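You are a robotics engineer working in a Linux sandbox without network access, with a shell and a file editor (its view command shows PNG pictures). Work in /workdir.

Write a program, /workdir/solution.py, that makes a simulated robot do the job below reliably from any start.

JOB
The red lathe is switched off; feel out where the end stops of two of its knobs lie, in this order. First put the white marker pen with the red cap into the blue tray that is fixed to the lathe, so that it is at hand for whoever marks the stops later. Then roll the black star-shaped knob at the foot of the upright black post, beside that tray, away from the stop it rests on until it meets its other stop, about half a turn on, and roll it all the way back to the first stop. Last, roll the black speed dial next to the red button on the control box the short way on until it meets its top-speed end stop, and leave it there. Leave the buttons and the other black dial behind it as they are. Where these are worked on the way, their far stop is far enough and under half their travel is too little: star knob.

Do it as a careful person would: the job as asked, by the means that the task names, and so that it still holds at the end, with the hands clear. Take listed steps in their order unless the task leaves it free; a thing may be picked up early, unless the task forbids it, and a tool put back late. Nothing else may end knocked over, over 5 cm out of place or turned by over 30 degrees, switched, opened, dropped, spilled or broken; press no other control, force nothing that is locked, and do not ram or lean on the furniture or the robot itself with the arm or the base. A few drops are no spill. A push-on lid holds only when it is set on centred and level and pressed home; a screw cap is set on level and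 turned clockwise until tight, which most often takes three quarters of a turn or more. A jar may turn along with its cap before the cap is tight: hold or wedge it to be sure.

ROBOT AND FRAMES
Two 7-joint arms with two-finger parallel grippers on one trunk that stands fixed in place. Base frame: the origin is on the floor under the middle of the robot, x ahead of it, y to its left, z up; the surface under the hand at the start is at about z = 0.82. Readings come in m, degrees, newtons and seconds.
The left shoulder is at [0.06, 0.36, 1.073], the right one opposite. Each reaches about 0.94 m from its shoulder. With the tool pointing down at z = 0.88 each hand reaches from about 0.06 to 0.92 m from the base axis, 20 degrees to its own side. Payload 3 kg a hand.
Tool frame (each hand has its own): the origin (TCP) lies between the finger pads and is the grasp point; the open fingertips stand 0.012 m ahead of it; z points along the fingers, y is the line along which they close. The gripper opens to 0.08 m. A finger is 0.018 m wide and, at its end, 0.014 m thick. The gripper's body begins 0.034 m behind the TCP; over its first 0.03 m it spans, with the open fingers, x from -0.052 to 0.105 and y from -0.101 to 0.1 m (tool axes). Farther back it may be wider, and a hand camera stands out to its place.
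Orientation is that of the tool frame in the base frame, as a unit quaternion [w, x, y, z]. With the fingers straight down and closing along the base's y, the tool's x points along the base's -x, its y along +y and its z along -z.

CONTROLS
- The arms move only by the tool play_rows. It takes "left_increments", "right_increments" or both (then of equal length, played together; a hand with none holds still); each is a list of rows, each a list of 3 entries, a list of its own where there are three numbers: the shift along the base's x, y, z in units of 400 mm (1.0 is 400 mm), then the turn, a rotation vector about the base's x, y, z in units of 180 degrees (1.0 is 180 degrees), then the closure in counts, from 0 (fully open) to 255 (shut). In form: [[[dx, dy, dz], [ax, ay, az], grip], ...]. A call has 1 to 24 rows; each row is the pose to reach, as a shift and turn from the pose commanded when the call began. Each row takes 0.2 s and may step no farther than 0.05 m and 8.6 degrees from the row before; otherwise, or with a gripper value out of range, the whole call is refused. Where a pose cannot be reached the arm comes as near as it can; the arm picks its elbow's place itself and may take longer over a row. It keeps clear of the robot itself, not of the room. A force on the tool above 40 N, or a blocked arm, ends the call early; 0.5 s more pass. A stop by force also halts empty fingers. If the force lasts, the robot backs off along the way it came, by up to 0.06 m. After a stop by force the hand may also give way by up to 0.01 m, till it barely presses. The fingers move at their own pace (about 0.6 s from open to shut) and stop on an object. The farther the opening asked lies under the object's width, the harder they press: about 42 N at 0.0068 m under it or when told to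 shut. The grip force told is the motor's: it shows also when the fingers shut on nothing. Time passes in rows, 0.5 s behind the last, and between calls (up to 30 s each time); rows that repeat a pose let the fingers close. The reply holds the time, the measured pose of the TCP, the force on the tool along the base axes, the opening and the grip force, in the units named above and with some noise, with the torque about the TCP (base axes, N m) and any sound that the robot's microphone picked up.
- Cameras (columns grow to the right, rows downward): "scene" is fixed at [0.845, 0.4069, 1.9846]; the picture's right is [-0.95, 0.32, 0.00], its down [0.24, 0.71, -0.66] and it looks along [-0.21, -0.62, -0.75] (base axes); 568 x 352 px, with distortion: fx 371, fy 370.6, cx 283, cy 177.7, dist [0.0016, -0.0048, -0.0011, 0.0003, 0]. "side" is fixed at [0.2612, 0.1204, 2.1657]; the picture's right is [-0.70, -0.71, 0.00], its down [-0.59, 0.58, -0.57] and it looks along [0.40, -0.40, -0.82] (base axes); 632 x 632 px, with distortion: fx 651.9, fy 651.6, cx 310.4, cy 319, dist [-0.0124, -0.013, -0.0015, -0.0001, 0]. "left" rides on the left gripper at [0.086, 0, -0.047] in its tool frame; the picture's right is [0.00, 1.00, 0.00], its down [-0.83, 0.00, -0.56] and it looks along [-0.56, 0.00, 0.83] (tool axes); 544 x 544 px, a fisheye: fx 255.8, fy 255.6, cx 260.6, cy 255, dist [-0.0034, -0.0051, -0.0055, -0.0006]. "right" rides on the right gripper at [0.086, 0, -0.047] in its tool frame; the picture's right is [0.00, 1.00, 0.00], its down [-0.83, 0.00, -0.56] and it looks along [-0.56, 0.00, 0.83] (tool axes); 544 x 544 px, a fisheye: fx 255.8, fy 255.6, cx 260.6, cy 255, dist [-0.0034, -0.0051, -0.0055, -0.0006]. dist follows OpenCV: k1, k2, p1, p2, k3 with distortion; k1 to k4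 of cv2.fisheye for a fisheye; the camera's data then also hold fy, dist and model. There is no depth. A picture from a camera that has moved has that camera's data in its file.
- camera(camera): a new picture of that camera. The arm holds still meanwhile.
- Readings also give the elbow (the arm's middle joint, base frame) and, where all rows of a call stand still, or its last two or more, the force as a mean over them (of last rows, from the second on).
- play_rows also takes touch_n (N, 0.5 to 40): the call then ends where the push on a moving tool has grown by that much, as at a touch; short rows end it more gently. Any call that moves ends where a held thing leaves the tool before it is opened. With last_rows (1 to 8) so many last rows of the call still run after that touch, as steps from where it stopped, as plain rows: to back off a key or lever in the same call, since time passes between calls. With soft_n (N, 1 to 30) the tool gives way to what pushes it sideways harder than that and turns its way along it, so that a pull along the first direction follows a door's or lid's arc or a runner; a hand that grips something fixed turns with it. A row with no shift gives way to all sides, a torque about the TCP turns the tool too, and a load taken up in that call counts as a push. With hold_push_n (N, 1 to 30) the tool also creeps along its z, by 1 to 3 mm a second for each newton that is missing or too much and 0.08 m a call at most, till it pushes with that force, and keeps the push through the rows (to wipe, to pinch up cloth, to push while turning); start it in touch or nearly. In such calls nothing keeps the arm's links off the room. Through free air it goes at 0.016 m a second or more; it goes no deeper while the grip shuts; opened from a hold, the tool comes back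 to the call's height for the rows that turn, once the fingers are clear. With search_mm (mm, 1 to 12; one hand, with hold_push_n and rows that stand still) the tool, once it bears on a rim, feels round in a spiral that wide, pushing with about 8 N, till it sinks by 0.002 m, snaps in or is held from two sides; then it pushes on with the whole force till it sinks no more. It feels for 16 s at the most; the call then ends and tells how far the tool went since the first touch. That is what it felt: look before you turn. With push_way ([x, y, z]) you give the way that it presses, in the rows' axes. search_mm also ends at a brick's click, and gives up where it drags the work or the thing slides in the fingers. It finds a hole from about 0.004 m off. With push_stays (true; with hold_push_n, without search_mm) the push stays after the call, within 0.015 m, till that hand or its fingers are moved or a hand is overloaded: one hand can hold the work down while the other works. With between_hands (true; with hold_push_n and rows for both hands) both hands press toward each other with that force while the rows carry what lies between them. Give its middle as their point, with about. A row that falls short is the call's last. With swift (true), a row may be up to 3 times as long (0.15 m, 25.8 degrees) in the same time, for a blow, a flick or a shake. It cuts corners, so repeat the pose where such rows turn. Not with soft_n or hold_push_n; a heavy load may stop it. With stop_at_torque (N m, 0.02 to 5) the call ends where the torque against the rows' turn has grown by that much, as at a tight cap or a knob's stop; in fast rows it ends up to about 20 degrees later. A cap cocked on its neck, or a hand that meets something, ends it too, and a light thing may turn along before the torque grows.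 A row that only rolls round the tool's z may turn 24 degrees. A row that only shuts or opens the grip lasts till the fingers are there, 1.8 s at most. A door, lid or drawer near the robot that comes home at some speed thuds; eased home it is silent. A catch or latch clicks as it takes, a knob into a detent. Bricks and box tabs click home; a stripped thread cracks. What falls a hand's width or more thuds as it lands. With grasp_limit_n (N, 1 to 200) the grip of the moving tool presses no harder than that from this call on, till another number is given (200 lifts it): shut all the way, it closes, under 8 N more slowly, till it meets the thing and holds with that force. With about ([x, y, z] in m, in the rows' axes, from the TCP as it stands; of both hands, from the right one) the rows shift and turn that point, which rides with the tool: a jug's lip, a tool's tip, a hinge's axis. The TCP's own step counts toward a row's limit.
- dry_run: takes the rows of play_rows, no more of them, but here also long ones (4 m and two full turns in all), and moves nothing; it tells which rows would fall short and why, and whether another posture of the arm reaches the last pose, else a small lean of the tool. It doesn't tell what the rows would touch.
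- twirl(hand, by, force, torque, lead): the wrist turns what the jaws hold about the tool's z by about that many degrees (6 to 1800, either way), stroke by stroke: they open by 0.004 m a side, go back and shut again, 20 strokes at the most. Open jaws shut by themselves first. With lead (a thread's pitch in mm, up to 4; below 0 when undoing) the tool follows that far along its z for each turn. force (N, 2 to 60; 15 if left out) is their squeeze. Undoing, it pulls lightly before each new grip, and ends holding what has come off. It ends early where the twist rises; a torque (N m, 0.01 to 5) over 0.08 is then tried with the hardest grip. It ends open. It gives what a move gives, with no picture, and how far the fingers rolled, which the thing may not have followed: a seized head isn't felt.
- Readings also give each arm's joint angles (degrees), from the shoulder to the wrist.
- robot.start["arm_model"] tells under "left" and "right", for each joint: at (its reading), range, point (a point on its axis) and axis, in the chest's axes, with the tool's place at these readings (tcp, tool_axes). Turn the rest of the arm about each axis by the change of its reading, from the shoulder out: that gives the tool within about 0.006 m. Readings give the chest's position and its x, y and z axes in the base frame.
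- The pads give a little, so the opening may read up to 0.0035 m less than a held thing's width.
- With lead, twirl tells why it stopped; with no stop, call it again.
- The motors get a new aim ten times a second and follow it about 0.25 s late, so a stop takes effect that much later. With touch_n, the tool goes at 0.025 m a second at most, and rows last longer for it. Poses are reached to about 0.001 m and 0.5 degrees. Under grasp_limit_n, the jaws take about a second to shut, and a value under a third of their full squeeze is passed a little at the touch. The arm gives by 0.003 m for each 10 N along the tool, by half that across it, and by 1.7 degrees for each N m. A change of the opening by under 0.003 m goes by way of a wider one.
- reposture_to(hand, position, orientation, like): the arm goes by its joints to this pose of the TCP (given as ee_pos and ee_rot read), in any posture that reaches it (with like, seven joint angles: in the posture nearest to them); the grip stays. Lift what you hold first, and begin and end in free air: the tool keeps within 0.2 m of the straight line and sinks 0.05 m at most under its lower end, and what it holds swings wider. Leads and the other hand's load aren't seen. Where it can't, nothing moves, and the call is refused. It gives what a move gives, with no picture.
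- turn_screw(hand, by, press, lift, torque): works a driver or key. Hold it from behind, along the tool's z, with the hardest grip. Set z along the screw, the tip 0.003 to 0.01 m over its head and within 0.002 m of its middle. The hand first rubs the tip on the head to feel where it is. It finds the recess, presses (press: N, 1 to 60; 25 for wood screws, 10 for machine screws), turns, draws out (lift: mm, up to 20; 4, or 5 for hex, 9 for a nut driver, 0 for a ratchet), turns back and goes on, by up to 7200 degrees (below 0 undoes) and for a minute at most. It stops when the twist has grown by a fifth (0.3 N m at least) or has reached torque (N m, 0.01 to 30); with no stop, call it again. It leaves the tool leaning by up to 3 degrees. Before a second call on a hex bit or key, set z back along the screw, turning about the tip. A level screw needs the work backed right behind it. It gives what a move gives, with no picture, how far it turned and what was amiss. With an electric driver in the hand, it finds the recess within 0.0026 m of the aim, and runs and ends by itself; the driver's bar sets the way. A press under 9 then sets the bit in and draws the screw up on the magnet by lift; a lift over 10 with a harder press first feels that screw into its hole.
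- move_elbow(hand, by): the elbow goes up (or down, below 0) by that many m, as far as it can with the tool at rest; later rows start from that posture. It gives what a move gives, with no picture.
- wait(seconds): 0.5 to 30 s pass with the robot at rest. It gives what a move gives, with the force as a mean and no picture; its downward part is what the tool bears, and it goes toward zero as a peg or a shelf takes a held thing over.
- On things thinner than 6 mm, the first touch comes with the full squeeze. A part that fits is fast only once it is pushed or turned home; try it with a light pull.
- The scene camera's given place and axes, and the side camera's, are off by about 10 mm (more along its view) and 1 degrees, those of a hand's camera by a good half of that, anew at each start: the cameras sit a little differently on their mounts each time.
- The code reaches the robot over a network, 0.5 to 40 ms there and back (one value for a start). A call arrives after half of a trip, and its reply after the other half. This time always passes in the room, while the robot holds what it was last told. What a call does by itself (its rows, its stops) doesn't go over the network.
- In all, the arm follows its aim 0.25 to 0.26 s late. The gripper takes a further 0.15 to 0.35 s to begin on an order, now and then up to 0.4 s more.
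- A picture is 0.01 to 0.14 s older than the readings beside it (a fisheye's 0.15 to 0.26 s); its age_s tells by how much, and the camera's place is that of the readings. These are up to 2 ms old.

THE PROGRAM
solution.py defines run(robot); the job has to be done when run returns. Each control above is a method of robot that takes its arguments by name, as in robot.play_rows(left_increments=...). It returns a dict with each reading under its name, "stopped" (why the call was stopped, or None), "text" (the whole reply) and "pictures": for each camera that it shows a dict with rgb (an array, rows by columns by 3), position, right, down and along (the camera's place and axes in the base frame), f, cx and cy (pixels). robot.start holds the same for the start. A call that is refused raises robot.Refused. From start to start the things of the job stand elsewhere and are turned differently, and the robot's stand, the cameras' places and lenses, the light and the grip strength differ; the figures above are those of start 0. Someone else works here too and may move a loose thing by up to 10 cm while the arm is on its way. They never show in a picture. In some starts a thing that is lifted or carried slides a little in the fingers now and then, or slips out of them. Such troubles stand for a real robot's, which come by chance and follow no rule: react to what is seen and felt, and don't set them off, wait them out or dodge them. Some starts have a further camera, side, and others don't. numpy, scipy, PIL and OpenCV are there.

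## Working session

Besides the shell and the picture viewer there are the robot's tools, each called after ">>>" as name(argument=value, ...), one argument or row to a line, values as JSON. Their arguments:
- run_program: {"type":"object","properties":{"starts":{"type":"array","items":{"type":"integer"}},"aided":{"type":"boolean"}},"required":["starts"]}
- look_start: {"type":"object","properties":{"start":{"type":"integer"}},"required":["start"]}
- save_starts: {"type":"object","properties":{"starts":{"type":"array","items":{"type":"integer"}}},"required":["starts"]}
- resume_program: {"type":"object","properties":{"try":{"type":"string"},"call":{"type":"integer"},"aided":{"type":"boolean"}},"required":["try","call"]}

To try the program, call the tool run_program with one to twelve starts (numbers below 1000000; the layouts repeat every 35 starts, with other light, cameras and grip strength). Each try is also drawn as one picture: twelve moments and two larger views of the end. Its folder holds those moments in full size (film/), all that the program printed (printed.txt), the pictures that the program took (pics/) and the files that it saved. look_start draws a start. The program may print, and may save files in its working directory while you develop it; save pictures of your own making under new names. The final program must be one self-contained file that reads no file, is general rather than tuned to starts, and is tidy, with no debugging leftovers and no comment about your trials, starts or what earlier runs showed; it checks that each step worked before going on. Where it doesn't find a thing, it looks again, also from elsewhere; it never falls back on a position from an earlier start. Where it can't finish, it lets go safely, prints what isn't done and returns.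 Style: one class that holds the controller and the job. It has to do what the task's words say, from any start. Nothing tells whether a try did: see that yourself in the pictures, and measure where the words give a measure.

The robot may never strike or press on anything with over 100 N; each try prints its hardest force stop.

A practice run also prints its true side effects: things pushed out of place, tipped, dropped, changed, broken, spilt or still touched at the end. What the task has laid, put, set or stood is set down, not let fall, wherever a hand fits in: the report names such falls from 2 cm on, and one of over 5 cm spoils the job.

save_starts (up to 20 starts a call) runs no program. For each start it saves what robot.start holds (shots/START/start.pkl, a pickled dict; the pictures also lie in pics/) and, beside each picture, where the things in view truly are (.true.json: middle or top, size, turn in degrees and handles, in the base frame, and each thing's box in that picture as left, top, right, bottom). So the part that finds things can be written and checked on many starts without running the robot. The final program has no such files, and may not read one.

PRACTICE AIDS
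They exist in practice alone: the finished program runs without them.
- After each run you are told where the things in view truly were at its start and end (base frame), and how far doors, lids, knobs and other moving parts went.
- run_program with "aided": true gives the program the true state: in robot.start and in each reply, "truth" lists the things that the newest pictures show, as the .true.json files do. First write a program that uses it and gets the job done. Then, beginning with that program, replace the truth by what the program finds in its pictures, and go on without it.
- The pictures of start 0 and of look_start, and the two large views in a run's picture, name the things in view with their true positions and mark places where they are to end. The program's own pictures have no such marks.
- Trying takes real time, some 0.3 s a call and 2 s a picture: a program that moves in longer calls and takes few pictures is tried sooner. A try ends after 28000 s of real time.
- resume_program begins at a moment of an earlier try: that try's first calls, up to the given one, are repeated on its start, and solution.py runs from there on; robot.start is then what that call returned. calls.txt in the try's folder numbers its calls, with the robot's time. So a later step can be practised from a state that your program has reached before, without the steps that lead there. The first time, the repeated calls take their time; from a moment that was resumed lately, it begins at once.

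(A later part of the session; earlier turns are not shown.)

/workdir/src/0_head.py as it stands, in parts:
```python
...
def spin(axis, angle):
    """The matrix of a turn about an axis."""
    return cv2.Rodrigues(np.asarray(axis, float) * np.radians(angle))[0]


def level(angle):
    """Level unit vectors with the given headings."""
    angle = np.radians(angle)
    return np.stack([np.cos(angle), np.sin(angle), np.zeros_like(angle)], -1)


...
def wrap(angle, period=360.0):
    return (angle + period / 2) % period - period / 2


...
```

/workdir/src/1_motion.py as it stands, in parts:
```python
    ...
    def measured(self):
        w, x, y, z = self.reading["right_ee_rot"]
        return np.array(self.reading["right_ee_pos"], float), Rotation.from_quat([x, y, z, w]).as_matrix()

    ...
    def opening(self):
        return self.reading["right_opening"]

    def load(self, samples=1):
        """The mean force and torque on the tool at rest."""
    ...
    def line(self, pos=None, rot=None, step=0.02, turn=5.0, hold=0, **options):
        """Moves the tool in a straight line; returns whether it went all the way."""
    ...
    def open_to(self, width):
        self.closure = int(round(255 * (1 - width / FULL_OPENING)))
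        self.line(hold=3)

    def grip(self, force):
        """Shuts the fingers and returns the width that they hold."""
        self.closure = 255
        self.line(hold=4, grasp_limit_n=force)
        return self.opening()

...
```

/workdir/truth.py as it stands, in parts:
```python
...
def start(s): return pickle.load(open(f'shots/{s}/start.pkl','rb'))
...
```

```bash
cd /workdir; python3 - <<'E'
import json,glob
f=sorted(glob.glob('shots/2/pics/*.true.json'))
for p in f[:1]:
    d=json.load(open(p))
    for t in (d if isinstance(d,list) else d.get('things',d)):
        if 'knob' in str(t) or 'dial' in str(t): print(t)
E
grep -n "" runs/013_start13/log.txt | sed -n '/find_knob/,$p' | cut -c1-200 | head -50
```

```text
{'name': 'star knob', 'centre': [0.846, -0.222, 0.998], 'handles': [[0.843, -0.224, 0.998]], 'moves': 'turns', 'axis': [0.87, 0.5, 0.0], 'pivot': [0.884, -0.2, 0.998], 'now': 180.0, 'shut_open': [0.0, 180.0], 'box': [166, 319, 178, 331]}
{'name': 'speed dial', 'centre': [0.923, -0.397, 1.216], 'handles': [[0.923, -0.397, 1.22]], 'moves': 'turns', 'axis': [0.0, 0.0, -1.0], 'pivot': [0.923, -0.397, 1.207], 'now': 235.0, 'shut_open': [0.0, 270.0]}
90:  # find_knob (array([ 0.8388, -0.3262,  0.9971]), np.float64(22.91983997011217))
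91:  # fit_knob (array([ 0.8438, -0.3272,  0.9976]), np.float64(24.04751318193926), np.float32(0.6103643))
92:61 play ['line', 'grip_knob'] 98.6 [0.7866, -0.3562, 0.9966] F [0.0, 0.7, 0.1] M [-0.02, -0.02, -0.01] 0.055 0.0 ey -0.3272 [180.0, 235.0]  
93:62 play ['line', 'grip_knob'] 99.6 [0.8161, -0.3384, 0.9973] F [-0.4, -0.5, 1.0] M [0.01, 0.0, -0.01] 0.055 0.1 ey -0.3201 [180.0, 235.0]  
94:63 play ['line', 'grip_knob'] 101.2 [0.8405, -0.3259, 0.9974] F [0.3, -0.2, 0.4] M [0.01, -0.04, -0.02] 0.055 0.0 ey -0.3131 [180.0, 235.0]  
95:64 play ['line', 'grip'] 103.6 [0.8403, -0.3254, 0.9978] F [-0.9, 1.2, 0.7] M [0.18, 0.17, 0.43] 0.0316 20.6 ey -0.3147 [180.0, 235.0]  
96:65 wait ['load', 'ease'] 104.6 [0.8403, -0.3254, 0.9978] F [-2.0, 1.5, 1.0] M [0.07, 0.01, 0.09] 0.0316 21.3 ey -0.3147 [180.0, 235.0]  
97:66 play ['line', 'roll_knob'] 108.5 [0.8402, -0.3255, 0.9976] F [-1.8, -1.6, 3.5] M [0.5, 0.33, 0.22] 0.033 21.1 ey -0.306 [165.9, 235.0]  
98:67 wait ['load', 'ease'] 109.6 [0.8402, -0.3255, 0.9976] F [-0.2, -1.3, 2.0] M [0.46, 0.36, 0.33] 0.033 21.2 ey -0.306 [165.6, 235.0]  
99:68 play ['line', 'ease'] 110.3 [0.8402, -0.3255, 0.9976] F [-0.4, -1.9, 1.3] M [0.37, 0.39, 0.39] 0.033 20.9 ey -0.3022 [165.5, 235.0]  
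100:69 play ['line', 'roll_knob'] 112.7 [0.8405, -0.3258, 0.9977] F [0.4, 0.2, 1.3] M [0.16, -0.09, -0.02] 0.033 20.8 ey -0.2799 [115.0, 235.0]  
101:70 wait ['load', 'ease'] 113.7 [0.8404, -0.3258, 0.9977] F [0.4, 0.1, 0.0] M [0.08, -0.07, -0.02] 0.0332 21.2 ey -0.2799 [114.9, 235.0]  
102:71 play ['line', 'roll_knob'] 116.1 [0.8403, -0.3258, 0.9981] F [0.2, -0.3, -0.8] M [0.02, -0.03, 0.0] 0.0327 21.5 ey -0.2431 [64.0, 235.0]  
103:72 wait ['load', 'ease'] 117.1 [0.8403, -0.3258, 0.9981] F [-0.3, -0.4, 0.3] M [0.02, -0.05, -0.02] 0.0327 21.0 ey -0.2431 [64.0, 235.0]  
104:73 play ['line', 'roll_knob'] 119.5 [0.8402, -0.3256, 0.9984] F [-1.4, 0.2, 3.1] M [0.05, -0.01, 0.04] 0.0324 21.5 ey -0.2404 [15.1, 235.0]  
105:74 wait ['load', 'ease'] 120.5 [0.8402, -0.3256, 0.9984] F [0.0, -0.3, 3.1] M [0.03, -0.02, 0.02] 0.0326 21.2 ey -0.2404 [15.0, 235.0]  
106:75 play ['line', 'ease'] 121.2 [0.8402, -0.3256, 0.9984] F [1.3, 0.4, 0.0] M [0.03, -0.02, 0.0] 0.0326 20.5 ey -0.2404 [15.0, 235.0]  
107:76 play ['line', 'roll_knob'] 125.0 [0.8401, -0.3255, 0.9983] F [0.4, -0.4, 1.1] M [0.14, 0.2, 0.14] 0.0323 21.1 ey -0.2415 [-0.0, 235.0] STOP stopped in row 17 (right hand): the torque grew by th
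108:77 wait ['load', 'ease'] 126.1 [0.8401, -0.3255, 0.9983] F [-0.2, 0.7, -0.2] M [0.14, 0.12, 0.12] 0.0323 20.8 ey -0.2415 [-0.0, 235.0]  
109:78 play ['line', 'roll_knob'] 127.0 [0.8401, -0.3255, 0.9984] F [1.5, 0.4, 0.3] M [0.06, 0.09, -0.02] 0.0323 20.8 ey -0.2434 [-0.0, 235.0] STOP stopped in row 3 (right hand): the torque grew by th
110:79 wait ['load', 'ease'] 128.1 [0.8401, -0.3255, 0.9984] F [0.2, 0.5, 1.3] M [0.07, 0.07, 0.01] 0.0323 21.0 ey -0.2434 [-0.0, 235.0]  
111:  # loosen_knob 181.94441383533263
112:80 play ['line', 'roll_knob'] 130.8 [0.8402, -0.3255, 0.9982] F [-0.4, 1.2, -3.0] M [0.05, -0.2, 0.0] 0.0314 21.7 ey -0.274 [47.8, 235.0]  
113:81 wait ['load', 'ease'] 131.8 [0.8402, -0.3255, 0.9982] F [0.1, 0.8, -3.8] M [0.01, -0.06, -0.04] 0.0314 20.8 ey -0.274 [47.8, 235.0]  
114:82 play ['line', 'ease'] 132.6 [0.8402, -0.3255, 0.9982] F [0.0, -0.2, 0.1] M [0.04, -0.05, 0.01] 0.0314 21.6 ey -0.274 [47.8, 235.0]  
115:83 play ['line', 'roll_knob'] 135.1 [0.8402, -0.3255, 0.998] F [0.5, -0.4, 0.4] M [0.03, -0.06, -0.1] 0.0314 21.2 ey -0.3031 [97.9, 235.0]  
116:84 wait ['load', 'ease'] 136.2 [0.8402, -0.3255, 0.998] F [0.1, -0.6, 0.6] M [-0.01, 0.07, 0.04] 0.0314 20.9 ey -0.3031 [97.8, 235.0]  
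117:85 play ['line', 'roll_knob'] 138.7 [0.8401, -0.3254, 0.998] F [0.3, 0.0, 0.1] M [-0.27, -0.06, 0.0] 0.0314 20.7 ey -0.3299 [147.2, 235.0]  
118:86 wait ['load', 'ease'] 139.8 [0.8401, -0.3254, 0.998] F [-0.2, 0.6, 0.0] M [-0.22, -0.24, -0.21] 0.0314 20.8 ey -0.3299 [147.3, 235.0]  
119:87 play ['line', 'roll_knob'] 141.5 [0.8401, -0.3254, 0.998] F [1.5, 1.6, 0.8] M [-0.59, -0.25, -0.04] 0.0314 21.0 ey -0.3359 [173.0, 235.0]  
120:88 wait ['load', 'ease'] 142.6 [0.8401, -0.3254, 0.998] F [1.5, 2.0, 1.6] M [-0.51, -0.12, -0.03] 0.0314 20.5 ey -0.3359 [173.2, 235.0]  
121:89 play ['line', 'ease'] 143.3 [0.8401, -0.3254, 0.998] F [-1.2, 0.7, 0.8] M [-0.47, -0.27, -0.06] 0.0314 21.3 ey -0.3359 [173.3, 235.0]  
122:90 play ['line', 'tighten_knob'] 144.2 [0.8401, -0.3254, 0.998] F [1.7, 0.6, 1.8] M [-0.59, -0.42, 0.04] 0.0314 20.4 ey -0.3359 [173.8, 235.0]  
123:91 wait ['load', 'tighten_knob'] 145.3 [0.8401, -0.3254, 0.998] F [2.7, 0.2, 0.3] M [-0.56, -0.35, 0.02] 0.0314 21.1 ey -0.3359 [174.1, 235.0]  
124:92 wait ['load', 'tighten_knob'] 146.3 [0.8401, -0.3254, 0.998] F [2.1, 0.5, -0.1] M [-0.42, -0.18, 0.09] 0.0314 21.0 ey -0.3355 [174.3, 235.0]  
125:93 play ['line', 'tighten_knob'] 147.6 [0.8401, -0.3254, 0.998] F [-0.2, 1.7, 0.4] M [-0.7, -0.28, -0.03] 0.0314 21.2 ey -0.3355 [174.9, 235.0]  
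126:94 wait ['load', 'tighten_knob'] 148.6 [0.8401, -0.3254, 0.998] F [-0.1, -0.1, -0.7] M [-0.59, -0.17, 0.03] 0.0314 20.5 ey -0.3355 [175.1, 235.0]  
127:95 wait ['load', 'tighten_knob'] 149.6 [0.8401, -0.3254, 0.998] F [-0.1, 1.2, -0.2] M [-0.6, -0.25, -0.09] 0.0314 21.2 ey -0.3355 [175.3, 235.0]  
128:96 play ['line', 'tighten_knob'] 150.8 [0.8401, -0.3254, 0.998] F [0.6, -0.1, -0.5] M [-0.74, -0.23, -0.07] 0.0315 21.6 ey -0.3355 [175.7, 235.0]  
129:97 wait ['load', 'tighten_knob'] 151.8 [0.8401, -0.3254, 0.998] F [-0.2, -0.2, 0.2] M [-0.63, -0.21, -0.01] 0.0315 21.2 ey -0.339 [176.0, 235.0]  
130:98 wait ['load', 'tighten_knob'] 152.8 [0.8401, -0.3254, 0.998] F [0.4, 0.7, -0.2] M [-0.54, -0.22, -0.01] 0.0315 21.0 ey -0.339 [176.2, 235.0]  
131:99 play ['line', 'tighten_knob'] 153.8 [0.8401, -0.3254, 0.998] F [-0.1, -1.4, 1.0] M [-0.79, -0.29, -0.02] 0.0318 21.1 ey -0.339 [176.4, 235.0]  
132:100 wait ['load', 'tighten_knob'] 154.8 [0.8401, -0.3254, 0.998] F [-1.3, -2.9, 0.4] M [-0.65, -0.3, -0.1] 0.0318 21.2 ey -0.339 [176.6, 235.0]  
133:101 wait ['load', 'tighten_knob'] 155.9 [0.8401, -0.3254, 0.998] F [-0.9, -2.1, 0.0] M [-0.52, -0.09, 0.0] 0.0318 21.2 ey -0.339 [176.8, 235.0]  
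134:102 play ['line', 'tighten_knob'] 157.0 [0.8401, -0.3254, 0.998] F [-0.4, -1.3, -0.1] M [-0.62, -0.35, 0.06] 0.0316 20.9 ey -0.3402 [177.0, 235.0]  
135:103 wait ['load', 'tighten_knob'] 158.1 [0.8401, -0.3254, 0.998] F [0.3, -0.3, 0.0] M [-0.57, -0.26, -0.02] 0.0316 20.4 ey -0.3402 [177.3, 235.0]  
136:104 wait ['load', 'tighten_knob'] 159.1 [0.8401, -0.3254, 0.998] F [0.4, -0.7, 0.7] M [-0.38, -0.31, 0.01] 0.0316 21.2 ey -0.3402 [177.4, 235.0]  
137:105 play ['line', 'tighten_knob'] 160.0 [0.8401, -0.3254, 0.998] F [-0.3, 0.5, -0.5] M [-0.72, -0.43, 0.02] 0.0322 21.2 ey -0.3402 [177.8, 235.0]  
138:106 wait ['load', 'tighten_knob'] 161.1 [0.8401, -0.3254, 0.998] F [-0.5, 0.3, -0.8] M [-0.57, -0.42, -0.02] 0.0322 20.9 ey -0.3402 [178.0, 235.0]  
139:107 wait ['load', 'tighten_knob'] 162.1 [0.8401, -0.3254, 0.998] F [-1.0, 0.4, -0.8] M [-0.49, -0.27, -0.01] 0.0322 21.4 ey -0.3402 [178.2, 235.0]  
```

```bash
cd /workdir; sed -n 66,76p runs/013_start2/calls.txt | cut -c1-200; head -c 600 src/dev_model.txt; echo; for r in runs/010_* runs/011_*; do echo $r; grep -i -E "grip|force" $r/printed.txt | head -3 | cut -c1-200; done
```

```text
66 105.7 s wait
67 105.7 s camera
68 110.7 s play_rows
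69 111.6 s play_rows
70 113.2 s play_rows
71 115.1 s play_rows
72 116.2 s wait
73 116.9 s play_rows
74 121.2 s play_rows
75 122.2 s wait
76 123.0 s play_rows
{'at': [0.0, -29.43, 2.54, 88.52, 1.45, 120.88, 2.96], 'range': [[-164.0, 164.0], [-99.0, 99.0], [-164.0, 164.0], [6.0, 174.0], [-164.0, 164.0], [-33.0, 179.0], [-209.0, 119.0]], 'point': [[0.06, -0.36, 0.0], [0.06, -0.36, 0.0], [-0.0953, -0.36, 0.2752], [-0.0235, -0.3563, 0.3157], [0.2633, -0.3394, 0.5836], [0.2633, -0.3394, 0.5836], [0.3512, -0.3349, 0.4766]], 'axis': [[0.0, 0.0, 1.0], [-0.0001, 1.0, 0.0], [-0.4914, 0.0, 0.871], [-0.0387, 0.999, -0.0218], [0.8571, 0.0444, 0.5132], [-0.0517, 0.9987, 0.0], [-0.0001, 0.0, -1.0]], 'slides': [False, False, False, False, False, False, False], 'tcp
runs/010_start1
grip t 45.4 dp [ 0.3  0.5 -0.2] F [-0.1, 0.2, -0.9] M [0.02, 0.02, 0.0] op 0.0158 30.0 q [144, 59, -84, 157, 82, 59, 21] ey -0.132 
set t 57.1 dp [0. 0. 0.] F [0.4, 0.7, 0.0] M [-0.03, -0.02, -0.02] op 0.0158 30.1 q [36, 54, -20, 54, 19, 63, 77] ey -0.2028 stopped in row 8 (right hand): the force on the tool changed by as much as 
kgrip t 92.7 dp [ 0.3 -0.1  0. ] F [-0.9, -0.6, 0.4] M [-0.07, -0.05, 0.03] op 0.032 38.6 q [5, 37, 7, 95, 151, 44, 41] ey -0.3299 
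runs/010_start12
grip t 48.9 dp [-0.5 -0.4 -0.2] F [0.5, -0.3, -0.2] M [0.02, -0.03, 0.01] op 0.0158 24.2 q [115, 38, -88, 165, 74, 40, 7] ey -0.148 
set t 59.9 dp [0. 0. 0.] F [1.0, -0.2, -0.7] M [0.01, 0.01, -0.02] op 0.0153 23.8 q [42, 45, -38, 77, 35, 58, 56] ey -0.22 stopped in row 8 (right hand): the force on the tool changed by as much as wa
kgrip t 93.8 dp [1.  0.3 0.4] F [-0.9, -2.1, -0.5] M [-0.04, 0.0, 0.04] op 0.0322 24.1 q [18, 38, -25, 101, 144, 60, 61] ey -0.3139 
runs/010_start3
grip t 45.8 dp [-0.3 -0.5  0.5] F [-0.1, 0.2, -0.2] M [0.0, 0.04, 0.0] op 0.0158 27.7 q [125, 28, -75, 154, 58, 32, -59] ey -0.1789 
set t 58.3 dp [0. 0. 0.] F [-0.1, -0.9, -0.3] M [0.0, -0.02, -0.01] op 0.0158 28.0 q [36, 47, -22, 66, 21, 58, 71] ey -0.2174 stopped in row 7 (right hand): the force on the tool changed by as much as
kgrip t 92.9 dp [ 0.3 -0.   0.1] F [0.0, 0.2, -0.5] M [-0.1, -0.07, 0.06] op 0.0324 28.0 q [13, 36, -8, 98, 149, 50, 50] ey -0.3148 
runs/010_start5
grip t 44.5 dp [ 0.9 -0.3  0.8] F [-0.2, -0.5, -0.1] M [-0.02, 0.01, -0.01] op 0.0158 31.4 q [128, 23, -68, 151, 49, 29, 6] ey -0.1909 
set t 55.9 dp [0. 0. 0.] F [0.1, 0.1, 0.6] M [-0.03, -0.01, 0.0] op 0.0157 32.1 q [36, 47, -21, 66, 20, 58, 71] ey -0.216 stopped in row 8 (right hand): the force on the tool changed by as much as was
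kgrip t 90.7 dp [-0.5 -0.3 -0.4] F [2.4, -2.1, 0.4] M [-0.15, -0.08, 0.04] op 0.0319 32.5 q [13, 36, -9, 98, 149, 50, 50] ey -0.3155 
runs/011_start13
down t 44.0 dp [0. 0. 0.] F [0.7, -0.6, 0.0] M [-0.02, 0.02, 0.0] op 0.0399 0.0 q [138, 54, -90, 164, 78, 56, 41] ey -0.1256 stopped in row 4 (right hand): the force on the tool changed by as much as 
grip t 46.4 dp [-0.4 -0.9  0. ] F [0.1, 0.3, 0.8] M [0.02, 0.02, -0.01] op 0.0001 16.8 q [138, 54, -90, 164, 78, 56, 41] ey -0.1256 
right_force: [-0.3, 0.7, -0.1]
runs/011_start20
grip t 47.9 dp [ 0.4 -0.1  0.9] F [0.5, 0.4, 0.2] M [0.03, 0.0, 0.01] op 0.0161 24.8 q [118, 20, -55, 146, 37, 27, 16] ey -0.1941 
set t 59.0 dp [0. 0. 0.] F [-0.8, 0.0, -0.4] M [-0.01, 0.0, -0.02] op 0.016 24.7 q [36, 47, -21, 66, 21, 58, 71] ey -0.2151 stopped in row 7 (right hand): the force on the tool changed by as much as w
kgrip t 93.6 dp [-0.5 -0.4  0.2] F [0.5, -0.2, -0.1] M [-0.04, 0.05, 0.03] op 0.032 25.1 q [13, 36, -8, 98, 149, 50, 50] ey -0.3148 
runs/011_start26
grip t 50.3 dp [0.  1.1 0.4] F [-0.5, -0.8, -0.3] M [0.0, -0.03, 0.04] op 0.0162 24.2 q [119, 40, -90, 168, 76, 42, -2] ey -0.1412 
set t 61.8 dp [0. 0. 0.] F [0.4, 0.2, 0.3] M [-0.01, -0.02, 0.02] op 0.0162 24.4 q [35, 44, -23, 73, 22, 56, 66] ey -0.2295 stopped in row 8 (right hand): the force on the tool changed by as much as w
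kgrip t 96.7 dp [-0.2 -0.2  0.5] F [-1.1, 0.7, -0.7] M [-0.01, -0.1, 0.03] op 0.0321 41.9 q [20, 37, -22, 100, 147, 57, 58] ey -0.3053 
runs/011_start28
grip t 45.1 dp [ 0.1 -0.2 -0.7] F [0.1, 0.2, 0.1] M [-0.01, -0.04, -0.03] op 0.0155 32.6 q [107, 22, -53, 143, 39, 29, -38] ey -0.1797 
set t 57.0 dp [0. 0. 0.] F [-0.2, 0.2, 0.7] M [0.0, 0.01, 0.03] op 0.0154 32.3 q [35, 44, -23, 73, 23, 56, 66] ey -0.2313 stopped in row 8 (right hand): the force on the tool changed by as much as was
kgrip t 90.9 dp [ 0.4  0.1 -0.2] F [0.6, -0.5, -0.5] M [-0.04, 0.07, -0.02] op 0.0319 32.0 q [20, 37, -22, 100, 147, 56, 58] ey -0.3027 
runs/011_start33
grip t 47.7 dp [-0.1  0.2  0.5] F [0.2, -0.3, 0.3] M [-0.02, 0.0, 0.0] op 0.0159 27.4 q [110, 27, -78, 156, 59, 32, -68] ey -0.1823 
set t 60.7 dp [0. 0. 0.] F [-0.8, -0.6, 0.9] M [-0.01, -0.05, 0.02] op 0.0159 27.1 q [35, 44, -23, 73, 22, 56, 66] ey -0.2327 stopped in row 8 (right hand): the force on the tool changed by as much as
kgrip t 94.9 dp [ 0.  -0.1  0.5] F [0.7, -0.3, 0.1] M [-0.09, 0.01, 0.0] op 0.0318 26.9 q [21, 37, -22, 100, 148, 57, 58] ey -0.3012 
runs/011_start9
grip t 46.8 dp [0.9 1.  0. ] F [-0.5, 0.0, 0.7] M [0.0, 0.01, -0.02] op 0.0157 26.2 q [121, 41, -92, 170, 77, 42, -89] ey -0.146 
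set t 60.1 dp [0. 0. 0.] F [0.6, 0.2, -0.3] M [0.01, 0.01, 0.01] op 0.0157 25.9 q [36, 47, -21, 66, 21, 58, 71] ey -0.2151 stopped in row 8 (right hand): the force on the tool changed by as much as wa
kgrip t 94.5 dp [0.7 0.1 0.9] F [1.3, 0.1, 0.1] M [-0.12, -0.07, 0.0] op 0.0319 42.4 q [13, 36, -8, 98, 149, 50, 50] ey -0.3145 
```

```bash
cd /workdir; cat > exp.sh <<'E'
# usage: sh exp.sh body.py
cd /workdir
cat src/0_head.py src/1_motion.py src/2_vision.py > solution.py
sed '/^def run(robot)/,$d' src/3_job.py >> solution.py
echo "MODEL = $(cat src/dev_model.txt)" >> solution.py
cat >> solution.py <<'F'
np.set_printoptions(suppress=True, precision=4, linewidth=200)
class Exp(LatheJob):
    def now(s): return [t['now'] for t in s.reading.get('truth',[]) if t['name']=='star knob']
    def ang(s,R0):
        M=R0.T@s.measured()[1]; return wrap(np.degrees(np.arctan2(M[1,0],M[0,0]))+90)-90
F
cat $1 >> solution.py
cat >> solution.py <<'F'
def run(robot):
    robot.start.setdefault('arm_model',{'right':MODEL}); robot.start.setdefault('chest position',[0,0,1.073])
    Exp(robot).run()
F
python3 -m py_compile solution.py
E
cat > src/e1.py <<'E'
    def run(s):
        A=level(30.); R0=s.rot; P=s.pos.copy(); s.closure=80
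        print(P, R0[:,0], R0[:,1])
        for depth in (0,-0.006,-0.010,-0.012):
            s.open_to(0.045); s.line(P+A*depth,R0); w=s.grip(8); print('depth',depth,w,s.now(),s.reading['right_force'])
        for roll in (0,45):
          R=R0@spin(Z,roll)
          for off in (0,0.004,0.008,0.012,0.016,0.020):
            s.open_to(0.05); 
            if not s.line(P-A*0.004+R[:,0]*off,R,touch_n=5): print('touch')
            w=s.grip(5); print('roll',roll,'off',off,w,s.now(),np.array(s.reading['right_force'])@R)
        s.open_to(0.055); s.line(P-0.07*A)
E
sh exp.sh src/e1.py
```

```text
(no output)
```

>>> resume_program(
  try="013_start2",
  call=70,
  aided=true,
)

```text
start 2: the program ran to its end; ended at 205 s after 50 calls; force stops 0; side effects: none; picture: runs/014_start2/film.png
truly, at the start (base frame, m): marker pen middle [0.323, 0.032, 0.829], turned 70.0 degrees; blue dust tray top [0.798, -0.05, 0.968], turned -90.0 degrees; star knob middle [0.846, -0.222, 0.998], turned to 180.0 degrees (shut 0.0, open 180.0); speed dial middle [0.923, -0.397, 1.216], turned to 235.0 degrees (shut 0.0, open 270.0)
truly, at the end (base frame, m): marker pen middle [0.79, -0.055, 0.977], turned -60.0 degrees; blue dust tray top [0.798, -0.05, 0.968], turned -90.0 degrees; star knob middle [0.846, -0.222, 0.998], turned to 179.8 degrees (shut 0.0, open 180.0); speed dial middle [0.923, -0.397, 1.216], turned to 235.0 degrees (shut 0.0, open 270.0); accessory post middle [0.884, -0.2, 1.047], slid to -0.0 (shut 0.0, open 0.035); tool rest banjo middle [0.943, -0.167, 0.973], slid to 0.0 (shut -0.05, open 0.012); banjo clamp plate middle [0.95, -0.198, 0.931], slid to -0.0 (shut -0.004, open 0.26); first chuck jaw middle [0.914, -0.154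, 1.101], slid to 0.008 (shut 0.0, open 0.014); tee handle jaw key middle [0.694, -0.248, 0.826], turned -102.0 degrees; four-jaw chuck middle [0.95, -0.235, 1.105], turned to -0.0 degrees (shut 0.0, open 360.0); chuck screw middle [0.916, -0.187, 1.132], turned to 853.3 degrees (shut 0.0, open 1440.0); second chuck jaw middle [0.954, -0.154, 1.069], slid to 0.008 (shut 0.0, open 0.014); masking tape middle [0.68, -0.13, 0.832], turned -90.0 degrees; fourth chuck jaw middle [0.946, -0.154, 1.141], slid to 0.008 (shut 0.0, open 0.014); thin drill bit middle [0.943, -0.083, 0.948], turned -97.0 degrees; third chuck jaw middle [0.986, -0.154, 1.109], slid to 0.008 (shut 0.0, open 0.014)
truly, parts that move: star knob turns from 0 (shut) to 180 (open) degrees: 180 at the start, 179.8 to 180 on the way, 179.8 at the end; speed dial turns from 0 (shut) to 270 (open) degrees: 235 at the start, 235 to 235 on the way, 235 at the end; chuck screw turns from 0 (shut) to 1440 (open) degrees: 853.3 at the start, 853.3 to 853.3 on the way, 853.3 at the end; green start button slides from 0 (shut) to 4 (open) mm: -0 at the start, -0 to -0 on the way, -0 at the end; first chuck jaw slides from 0 (shut) to 14 (open) mm: 8 at the start, 8 to 8 on the way, 8 at the end; fourth chuck jaw slides from 0 (shut) to 14 (open) mm: 8 at the start, 8 to 8 on the way, 8 at the end; red stop button slides from 0 (shut) to 4 (open) mm: -0 at the start, -0 to -0 on the way, -0 at the end; accessory post slides from 0 (shut) to 35 (open) mm: -0 at the start, -0 to -0 on the way, -0 at the end
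[ 0.8421 -0.2247  0.9968] [ 0.1834 -0.3153  0.9311] [ 0.4568 -0.8114 -0.3648]
depth 0 0.0319 [180.0] [2.0, 2.5, 1.1]
depth -0.006 0.0318 [179.9] [-0.8, 2.5, -0.2]
depth -0.01 0.0319 [179.9] [-2.3, 2.0, 1.4]
depth -0.012 0.0316 [179.8] [-1.9, 2.2, 1.0]
roll 0 off 0 0.0318 [179.8] [ 1.5671 -3.679   0.2217]
roll 0 off 0.004 0.0317 [179.8] [ 0.8448 -2.742  -2.76  ]
roll 0 off 0.008 0.0315 [179.8] [-0.996  -3.1057  1.1502]
roll 0 off 0.012 0.0315 [179.8] [-0.5825 -2.8653  0.5923]
roll 0 off 0.016 0.0316 [179.8] [-0.274  -2.5842 -2.6071]
roll 0 off 0.02 0.0271 [179.8] [ 3.28   -2.61    1.2529]
roll 45 off 0 0.0374 [179.8] [-0.1129 -2.5585 -0.1774]
roll 45 off 0.004 0.037 [179.8] [-0.0225 -3.3982  0.996 ]
roll 45 off 0.008 0.0371 [179.8] [-0.9157 -4.4362 -0.3769]
roll 45 off 0.012 0.0371 [179.8] [-0.2343 -3.4812 -0.8283]
roll 45 off 0.016 0.0251 [179.8] [ 4.1196 -2.1383  1.8938]
roll 45 off 0.02 0.0198 [179.8] [ 2.2722 -3.5922  0.3054]
```

```bash
cd /workdir; ls runs/013_start2/snap_06*; python3 - <<'E'
import pickle,numpy as np,cv2
ims=[]
for n in ('061','064','067'):
    try: d=pickle.load(open(f'runs/013_start2/snap_{n}_right.pkl','rb'))
    except Exception as e: print(e); continue
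    im=d['pictures']['right']['rgb']
    c=im[130:330,160:360].astype(np.float32)/255
    ims.append(cv2.resize((c**0.55*255).astype(np.uint8),(600,600),interpolation=cv2.INTER_CUBIC))
cv2.imwrite('v/c.png',np.hstack(ims)[...,::-1])
E
```

```text
runs/013_start2/snap_061_right.pkl
runs/013_start2/snap_064_right.pkl
runs/013_start2/snap_067_right.pkl
```

View /workdir/v/c.png

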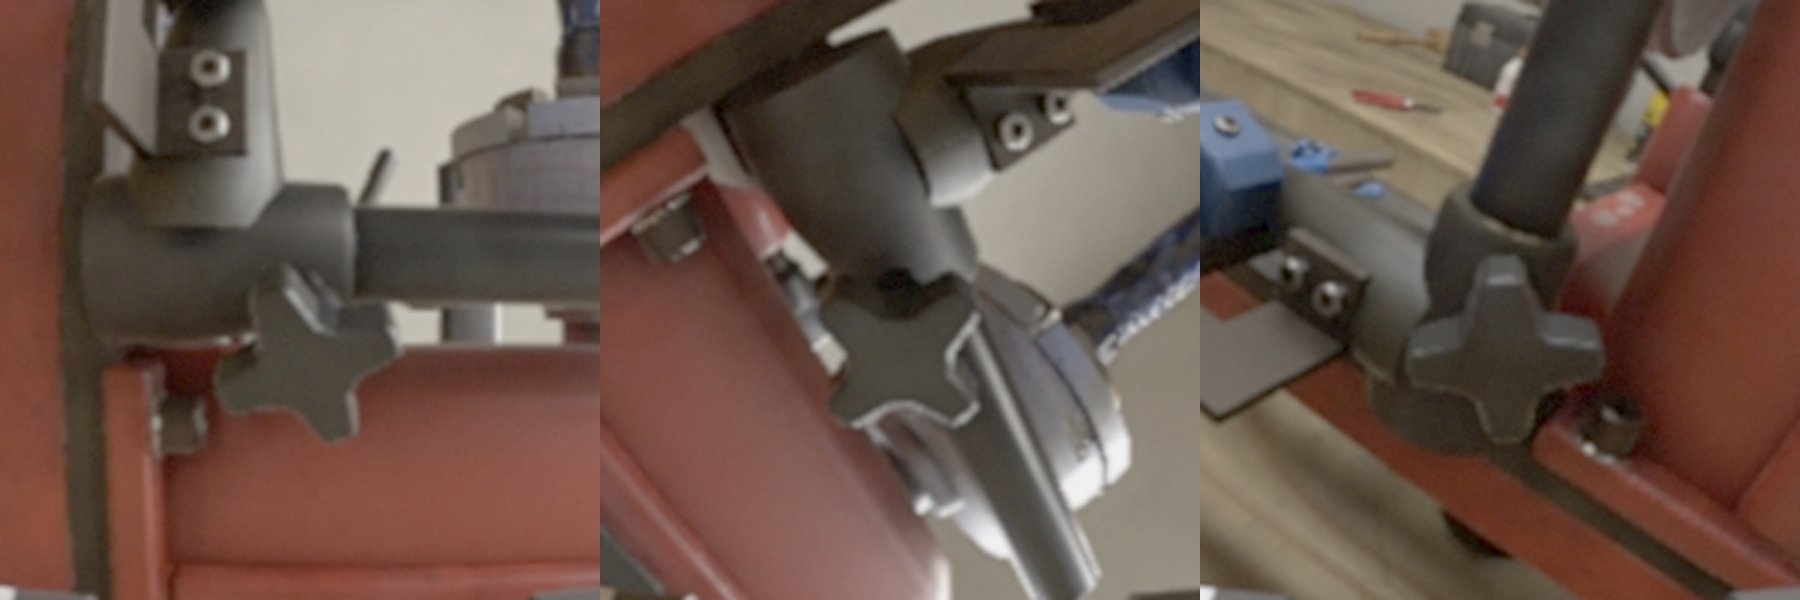

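```bash
cd /workdir; cat > src/e1.py <<'E'
    def run(s):
        A=level(30.); R0=s.rot; P=s.pos.copy(); s.closure=80
        for roll,offs in ((45,(12,13,14,15,16,18,20,22,24,26,-11,-12,-13,-14,-15,-16,-18,-20)),(0,(16,17,18,19,20,21,22,23,-16,-17,-18,-19,-20))):
          R=R0@spin(Z,roll)
          print('\nroll',roll)
          for off in offs:
            s.open_to(0.046); 
            if not s.line(P-A*0.006+R[:,0]*off/1000,R,touch_n=5): print('touch'); continue
            w=s.grip(4); f=np.array(s.reading['right_force'])@R; print(f'{off}: {w*1000:.1f} ({f[0]:.0f},{f[1]:.0f})',end='; ')
        print(s.now())
        s.open_to(0.055); s.line(P-0.03*A,R0)
        for tilt in (10,20,30,-20):
          R=R0@spin(Y,tilt)
          for depth in (3,6,9,12):
            s.open_to(0.046)
            sg=np.sign(tilt)
            corner=R@np.array([-sg*0.009,0,0.012])
            tgt=P-A*0.002+A*depth/1000-corner
            s.line(tgt-A*0.02,R)
            if not s.line(tgt,R,touch_n=5): print('touch'); continue
            w=s.grip(4); f=np.array(s.reading['right_force'])@R; print(f'tilt {tilt} depth {depth}: {w*1000:.1f} ({f[0]:.0f},{f[1]:.0f},{f[2]:.0f})',s.now())
          s.open_to(0.055); s.line(s.pos-0.03*A)
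E
sh exp.sh src/e1.py
```

```text
(no output)
```

>>> resume_program(
  try="013_start2",
  call=70,
  aided=true,
)

```text
start 2: the program ran to its end; ended at 421 s after 164 calls; force stops 0; side effects: none; picture: runs/015_start2/film.png
truly, at the start (base frame, m): marker pen middle [0.323, 0.032, 0.829], turned 70.0 degrees; blue dust tray top [0.798, -0.05, 0.968], turned -90.0 degrees; star knob middle [0.846, -0.222, 0.998], turned to 180.0 degrees (shut 0.0, open 180.0); speed dial middle [0.923, -0.397, 1.216], turned to 235.0 degrees (shut 0.0, open 270.0)
truly, at the end (base frame, m): marker pen middle [0.79, -0.055, 0.977], turned -60.0 degrees; blue dust tray top [0.798, -0.05, 0.968], turned -90.0 degrees; star knob middle [0.846, -0.222, 0.998], turned to 179.6 degrees (shut 0.0, open 180.0); speed dial middle [0.923, -0.397, 1.216], turned to 235.0 degrees (shut 0.0, open 270.0); accessory post middle [0.884, -0.2, 1.047], slid to -0.0 (shut 0.0, open 0.035); fine blue wisp of resin middle [0.93, -0.197, 0.989], turned -90.0 degrees; tool rest banjo middle [0.943, -0.167, 0.973], slid to 0.0 (shut -0.05, open 0.012); banjo clamp plate middle [0.95, -0.198, 0.931], slid to -0.0 (shut -0.004, open 0.26); first chuck jaw middle [0.914, -0.154, 1.101], slid to 0.008 (shut 0.0, open 0.014); four-jaw chuck middle [0.95, -0.235, 1.105], turned to -0.0 degrees (shut 0.0, open 360.0); chuck screw middle [0.916, -0.187, 1.132], turned to 853.3 degrees (shut 0.0, open 1440.0); second chuck jaw middle [0.954, -0.154, 1.069], slid to 0.008 (shut 0.0, open 0.014); thin drill bit middle [0.943, -0.083, 0.948], turned -97.0 degrees; fourth chuck jaw middle [0.946, -0.154, 1.141], slid to 0.008 (shut 0.0, open 0.014); tee handle jaw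 key middle [0.694, -0.248, 0.826], turned -102.0 degrees; taped drill bit middle [0.956, -0.074, 0.95], turned -96.0 degrees
truly, parts that move: star knob turns from 0 (shut) to 180 (open) degrees: 180 at the start, 179.6 to 180 on the way, 179.6 at the end; speed dial turns from 0 (shut) to 270 (open) degrees: 235 at the start, 235 to 235 on the way, 235 at the end; accessory post slides from 0 (shut) to 35 (open) mm: -0 at the start, -0 to -0 on the way, -0 at the end; tool rest banjo slides from -50 (shut) to 12 (open) mm: 0 at the start, 0 to 0 on the way, 0 at the end; banjo clamp plate slides from -4 (shut) to 260 (open) mm: -0 at the start, -0 to -0 on the way, -0 at the end; first chuck jaw slides from 0 (shut) to 14 (open) mm: 8 at the start, 8 to 8 on the way, 8 at the end; second chuck jaw slides from 0 (shut) to 14 (open) mm: 8 at the start, 8 to 8 on the way, 8 at the end; four-jaw chuck turns from 0 (shut) to 360 (open) degrees: -0 at the start, -0 to -0 on the way, -0 at the end

roll 45
12: 37.4 (1,-2); 13: 36.4 (1,-3); 14: 32.0 (2,-4); 15: 28.9 (3,-2); 16: 27.1 (3,-2); 18: 24.4 (2,-2); 20: 19.0 (3,-2); 22: 14.2 (1,-3); 24: 0.1 (2,-0); 26: 8.0 (3,-2); -11: 37.4 (-0,-3); -12: 33.9 (-3,-3); -13: 33.6 (-3,-1); -14: 31.9 (-3,-3); -15: 30.3 (-3,-1); -16: 27.4 (-2,-3); -18: 22.5 (-2,-3); -20: 17.6 (-3,-4); 
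roll 0
touch
touch
touch
19: 31.5 (-1,-3); 20: 31.7 (1,-4); 21: 31.2 (0,-3); 22: 26.9 (2,-3); 23: 24.9 (3,-3); -16: 31.8 (0,-2); -17: 29.6 (-1,-2); -18: 29.1 (-1,-2); -19: 26.9 (-1,-3); -20: 26.4 (-1,-3); [179.9]
tilt 10 depth 3: 32.0 (-0,-1,-1) [179.9]
tilt 10 depth 6: 31.9 (0,2,1) [179.9]
tilt 10 depth 9: 31.7 (1,2,2) [179.9]
tilt 10 depth 12: 31.8 (-0,0,1) [179.9]
tilt 20 depth 3: 31.9 (-1,-2,1) [179.9]
tilt 20 depth 6: 32.0 (0,2,-0) [179.9]
tilt 20 depth 9: 32.2 (1,2,-2) [179.9]
tilt 20 depth 12: 31.6 (1,2,-1) [179.8]
tilt 30 depth 3: 31.7 (2,-3,-2) [179.8]
tilt 30 depth 6: 31.6 (-0,1,3) [179.8]
tilt 30 depth 9: 31.6 (2,3,-1) [179.7]
tilt 30 depth 12: 31.8 (2,0,-2) [179.7]
tilt -20 depth 3: 31.8 (0,-3,1) [179.7]
tilt -20 depth 6: 31.8 (-1,-3,-0) [179.6]
tilt -20 depth 9: 31.7 (-2,-2,-2) [179.6]
tilt -20 depth 12: 31.9 (-1,-3,0) [179.6]
```

```bash
cd /workdir; cat > src/e1.py <<'E'
    def run(s):
        A=level(30.); R0=s.rot; P=s.pos.copy()+np.array([-0.0003,0.0007,0]); s.closure=80
        for tx,ty,depth in ((0,0,0),(4,0,0),(0,12,0),(0,-12,0),(4,12,0),(0,0,6),(0,0,-7),(10,0,0),(0,25,0),(0,0,0)):
            R=R0@spin(X,tx)@spin(Y,ty)
            s.open_to(0.046)
            if not s.line(P+A*depth/1000,R,touch_n=5): print('touch'); continue
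            w=s.grip(32); print(f'\ntx {tx} ty {ty} d {depth} w {w*1000:.1f}:',end=' ')
            for k in range(6):
                s.line(rot=spin(A,1.6)@s.rot,turn=0.8)
                M=np.array([s.load()[1] for _ in range(3)])
                print(f'[{(M@A).mean():.2f} sd{M.std(0).max():.2f} {s.opening()*1000:.1f}]',end=' ')
            print(s.now(),np.array(s.reading['right_force'])@s.rot,end='')
        s.open_to(0.055); s.line(P-0.03*A,R0)
E
sh exp.sh src/e1.py
```

```text
(no output)
```

>>> resume_program(
  try="013_start2",
  call=70,
  aided=true,
)

```text
start 2: the program ran to its end; ended at 417 s after 272 calls; force stops 0; side effects: none; picture: runs/016_start2/film.png
truly, at the start (base frame, m): marker pen middle [0.323, 0.032, 0.829], turned 70.0 degrees; blue dust tray top [0.798, -0.05, 0.968], turned -90.0 degrees; star knob middle [0.846, -0.222, 0.998], turned to 180.0 degrees (shut 0.0, open 180.0); speed dial middle [0.923, -0.397, 1.216], turned to 235.0 degrees (shut 0.0, open 270.0)
truly, at the end (base frame, m): marker pen middle [0.79, -0.055, 0.977], turned -60.0 degrees; blue dust tray top [0.798, -0.05, 0.968], turned -90.0 degrees; star knob middle [0.846, -0.222, 0.998], turned to 180.0 degrees (shut 0.0, open 180.0); speed dial middle [0.923, -0.397, 1.216], turned to 235.0 degrees (shut 0.0, open 270.0); accessory post middle [0.884, -0.2, 1.047], slid to -0.0 (shut 0.0, open 0.035); tool rest banjo middle [0.943, -0.167, 0.973], slid to 0.0001 (shut -0.05, open 0.012); banjo clamp plate middle [0.95, -0.198, 0.931], slid to 0.0 (shut -0.004, open 0.26); first chuck jaw middle [0.914, -0.154, 1.101], slid to 0.008 (shut 0.0, open 0.014); four-jaw chuck middle [0.95, -0.235, 1.105], turned to -0.0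 degrees (shut 0.0, open 360.0); chuck screw middle [0.916, -0.187, 1.132], turned to 853.3 degrees (shut 0.0, open 1440.0); second chuck jaw middle [0.954, -0.154, 1.069], slid to 0.008 (shut 0.0, open 0.014); thin drill bit middle [0.943, -0.083, 0.948], turned -97.0 degrees; fourth chuck jaw middle [0.946, -0.154, 1.141], slid to 0.008 (shut 0.0, open 0.014); third chuck jaw middle [0.986, -0.154, 1.109], slid to 0.008 (shut 0.0, open 0.014); taped drill bit middle [0.956, -0.074, 0.95], turned -96.0 degrees; tee handle jaw key middle [0.694, -0.248, 0.826], turned -102.0 degrees
truly, parts that move: star knob turns from 0 (shut) to 180 (open) degrees: 180 at the start, 179.9 to 180 on the way, 180 at the end; speed dial turns from 0 (shut) to 270 (open) degrees: 235 at the start, 235 to 235 on the way, 235 at the end; accessory post slides from 0 (shut) to 35 (open) mm: -0 at the start, -0 to -0 on the way, -0 at the end; tool rest banjo slides from -50 (shut) to 12 (open) mm: 0 at the start, 0 to 0.1 on the way, 0.1 at the end; banjo clamp plate slides from -4 (shut) to 260 (open) mm: -0 at the start, -0 to -0 on the way, 0 at the end; first chuck jaw slides from 0 (shut) to 14 (open) mm: 8 at the start, 8 to 8 on the way, 8 at the end; second chuck jaw slides from 0 (shut) to 14 (open) mm: 8 at the start, 8 to 8 on the way, 8 at the end; four-jaw chuck turns from 0 (shut) to 360 (open) degrees: -0 at the start, -0 to -0 on the way, -0 at the end

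tx 0 ty 0 d 0 w 31.8: [-0.35 sd0.05 31.7] [-0.62 sd0.04 32.0] [-0.69 sd0.07 32.1] [-0.72 sd0.04 32.9] [-0.73 sd0.05 33.7] [-0.66 sd0.05 34.0] [180.0] [-0.7129 -4.1458  3.8215]
tx 4 ty 0 d 0 w 32.3: [-0.20 sd0.13 32.0] [-0.67 sd0.05 32.3] [-0.76 sd0.02 32.6] [-0.72 sd0.03 33.3] [-0.73 sd0.02 33.9] [-0.67 sd0.03 34.5] [180.0] [-0.022  -1.2768 -4.6292]
tx 0 ty 12 d 0 w 31.7: [-0.26 sd0.04 31.5] [-0.70 sd0.05 32.0] [-0.77 sd0.03 32.3] [-0.79 sd0.07 32.9] [-0.66 sd0.04 33.6] [-0.70 sd0.03 33.9] [180.0] [-1.1924 -1.9834 -1.8586]
tx 0 ty -12 d 0 w 31.8: [-0.25 sd0.11 31.7] [-0.61 sd0.06 31.7] [-0.72 sd0.06 32.6] [-0.74 sd0.04 33.0] [-0.76 sd0.05 33.6] [-0.74 sd0.03 33.9] [180.0] [2.5772 0.4591 1.7428]
tx 4 ty 12 d 0 w 32.0: [-0.27 sd0.05 31.9] [-0.61 sd0.02 32.4] [-0.69 sd0.03 33.1] [-0.76 sd0.02 33.2] [-0.73 sd0.04 33.8] [-0.60 sd0.05 34.6] [180.0] [ 2.3274 -1.7538  0.2955]
tx 0 ty 0 d 6 w 31.8: [-0.37 sd0.07 31.7] [-0.66 sd0.05 31.9] [-0.69 sd0.05 32.2] [-0.62 sd0.04 32.8] [-0.64 sd0.05 33.6] [-0.74 sd0.05 34.1] [180.0] [-1.0722  0.3565 -0.4282]
tx 0 ty 0 d -7 w 31.8: [-0.27 sd0.11 31.7] [-0.70 sd0.03 31.8] [-0.59 sd0.01 32.4] [-0.74 sd0.05 32.9] [-0.70 sd0.03 33.7] [-0.71 sd0.04 33.8] [180.0] [-1.1686 -1.7168 -2.8473]
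tx 10 ty 0 d 0 w 33.1: [-0.22 sd0.17 33.2] [-0.68 sd0.05 33.2] [-0.66 sd0.04 33.6] [-0.64 sd0.04 34.3] [-0.64 sd0.02 34.8] [-0.68 sd0.02 35.3] [180.0] [-1.7991 -0.8597  0.0642]
tx 0 ty 25 d 0 w 31.9: [-0.43 sd0.04 31.6] [-0.76 sd0.03 32.0] [-0.79 sd0.05 32.2] [-0.79 sd0.03 32.8] [-0.73 sd0.01 33.8] [-0.71 sd0.01 33.8] [180.0] [ 1.0233 -2.1041 -4.4335]
tx 0 ty 0 d 0 w 31.6: [-0.48 sd0.11 31.5] [-0.70 sd0.03 31.8] [-0.70 sd0.04 32.5] [-0.69 sd0.04 33.0] [-0.74 sd0.06 33.4] [-0.66 sd0.04 34.1] [180.0] [ 2.5075 -0.8668 -0.6715]
```

```bash
cd /workdir; cat > src/e1.py <<'E'
    def run(s):
        A=level(30.); R0=s.rot; P=s.pos.copy()+np.array([-0.0003,0.0007,0]); s.closure=80
        def seat(tx,ty):
            R=spin(A,s.now()[0]-180)@R0@spin(X,tx)@spin(Y,ty)
            s.open_to(0.046); s.line(P,R); return s.grip(32)
        def back():
            for _ in range(12):
                if s.now()[0]>179.9: break
                seat(0,20); s.line(rot=spin(A,min(15,187-s.now()[0]))@s.rot,turn=1.5)
            print('  back',_,s.now(),end='')
        for tx,ty in ((0,0),(0,20),(0,-20),(4,20)):
            w=seat(tx,ty); print(f'\ntx {tx} ty {ty} w {w*1000:.1f}:',end=' ')
            for k in range(7):
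                s.line(rot=spin(A,-1.6)@s.rot,turn=0.8)
                M=np.array([s.load()[1] for _ in range(3)])
                print(f'[{(M@A).mean():.2f} sd{M.std(0).max():.2f} {s.opening()*1000:.1f} {s.now()[0]}]',end=' ')
            back()
        for ty in (0,20):
          for rate in (1,4,8.5,24):
            if ty and rate>9: continue
            w=seat(0,ty); print(f'\nty {ty} rate {rate}:',end=' ')
            for k in range(3):
                s.line(rot=spin(A,-(12 if rate<8 else 17 if rate<9 else 23))@s.rot,turn=rate)
                print(f'[{s.opening()*1000:.1f} {s.now()[0]} {s.reading["stopped"] or ""}]',end=' ')
                if s.now()[0]<165: break
                seat(0,ty)
            back()
        s.open_to(0.055); s.line(P-0.03*A,R0)
E
sh exp.sh src/e1.py
```

```text
(no output)
```

>>> resume_program(
  try="013_start2",
  call=70,
  aided=true,
)

```text
start 2: the program ran to its end; ended at 1091 s after 637 calls; force stops 0; side effects: none; picture: runs/017_start2/film.png
truly, at the start (base frame, m): marker pen middle [0.323, 0.032, 0.829], turned 70.0 degrees; blue dust tray top [0.798, -0.05, 0.968], turned -90.0 degrees; star knob middle [0.846, -0.222, 0.998], turned to 180.0 degrees (shut 0.0, open 180.0); speed dial middle [0.923, -0.397, 1.216], turned to 235.0 degrees (shut 0.0, open 270.0)
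truly, at the end (base frame, m): marker pen middle [0.79, -0.055, 0.977], turned -60.0 degrees; blue dust tray top [0.798, -0.05, 0.968], turned -90.0 degrees; star knob middle [0.846, -0.222, 0.998], turned to 180.0 degrees (shut 0.0, open 180.0); speed dial middle [0.923, -0.397, 1.216], turned to 235.0 degrees (shut 0.0, open 270.0); accessory post middle [0.884, -0.2, 1.047], slid to -0.0 (shut 0.0, open 0.035); tool rest banjo middle [0.943, -0.167, 0.973], slid to -0.0 (shut -0.05, open 0.012); banjo clamp plate middle [0.95, -0.198, 0.931], slid to -0.0001 (shut -0.004, open 0.26); first chuck jaw middle [0.914, -0.154, 1.101], slid to 0.008 (shut 0.0, open 0.014); four-jaw chuck middle [0.95, -0.235, 1.105], turned to -0.0 degrees (shut 0.0, open 360.0); chuck screw middle [0.916, -0.187, 1.132], turned to 853.3 degrees (shut 0.0, open 1440.0); second chuck jaw middle [0.954, -0.154, 1.069], slid to 0.008 (shut 0.0, open 0.014); thin drill bit middle [0.943, -0.083, 0.948], turned -97.0 degrees; fourth chuck jaw middle [0.946, -0.154, 1.141], slid to 0.008 (shut 0.0, open 0.014); third chuck jaw middle [0.986, -0.154, 1.109], slid to 0.008 (shut 0.0, open 0.014); taped drill bit middle [0.956, -0.074, 0.95], turned -96.0 degrees; tee handle jaw key middle [0.694, -0.248, 0.826], turned -102.0 degrees
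truly, parts that move: star knob turns from 0 (shut) to 180 (open) degrees: 180 at the start, 152 to 180 on the way, 180 at the end; speed dial turns from 0 (shut) to 270 (open) degrees: 235 at the start, 235 to 235 on the way, 235 at the end; accessory post slides from 0 (shut) to 35 (open) mm: -0 at the start, -0 to -0 on the way, -0 at the end; tool rest banjo slides from -50 (shut) to 12 (open) mm: 0 at the start, 0 to 0 on the way, -0 at the end; banjo clamp plate slides from -4 (shut) to 260 (open) mm: -0 at the start, -0.1 to -0 on the way, -0.1 at the end; first chuck jaw slides from 0 (shut) to 14 (open) mm: 8 at the start, 8 to 8 on the way, 8 at the end; second chuck jaw slides from 0 (shut) to 14 (open) mm: 8 at the start, 8 to 8 on the way, 8 at the end; four-jaw chuck turns from 0 (shut) to 360 (open) degrees: -0 at the start, -0 to -0 on the way, -0 at the end

tx 0 ty 0 w 31.8: [0.36 sd0.30 32.0 179.5] [0.35 sd0.28 32.5 178.9] [0.43 sd0.33 32.4 178.3] [0.45 sd0.27 33.2 177.6] [0.40 sd0.28 33.2 177.0] [0.41 sd0.34 33.5 176.5] [0.42 sd0.31 33.7 175.9]   back 9 [180.0]
tx 0 ty 20 w 31.8: [0.48 sd0.05 31.9 179.3] [0.55 sd0.11 32.3 178.6] [0.54 sd0.22 32.5 177.9] [0.60 sd0.06 32.8 177.2] [0.43 sd0.07 32.9 176.3] [0.53 sd0.08 33.2 175.6] [0.57 sd0.05 33.5 174.8]   back 11 [180.0]
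tx 0 ty -20 w 31.7: [0.26 sd0.04 31.9 179.4] [0.48 sd0.26 32.1 178.8] [0.25 sd0.04 32.4 178.1] [0.57 sd0.05 32.6 177.5] [0.39 sd0.34 33.3 176.9] [0.49 sd0.02 33.6 176.3] [0.53 sd0.25 33.9 175.7]   back 10 [180.0]
tx 4 ty 20 w 32.4: [0.54 sd0.07 32.4 179.3] [0.52 sd0.07 32.6 178.6] [0.51 sd0.07 33.2 177.9] [0.53 sd0.12 33.4 177.2] [0.52 sd0.06 33.2 176.5] [0.51 sd0.09 33.9 175.7] [0.49 sd0.10 34.2 175.0]   back 11 [180.0]
ty 0 rate 1: [34.9 179.4 ] [34.7 178.6 ] [35.1 177.9 ]   back 7 [180.0]
ty 0 rate 4: [35.0 179.4 ] [35.0 178.7 ] [35.1 178.1 ]   back 6 [180.0]
ty 0 rate 8.5: [35.8 177.8 ] [35.9 175.4 ] [34.4 167.3 ]   back 9 [180.0]
ty 0 rate 24: [36.1 172.5 ] [32.5 152.3 ]   back 11 [179.6]
ty 20 rate 1: [35.2 178.9 ] [34.8 178.2 ] [35.0 176.8 ]   back 9 [180.0]
ty 20 rate 4: [35.1 179.1 ] [35.0 177.5 ] [34.3 172.9 ]   back 10 [180.0]
ty 20 rate 8.5: [34.2 172.1 ] [32.3 157.3 ]   back 11 [180.0]
```

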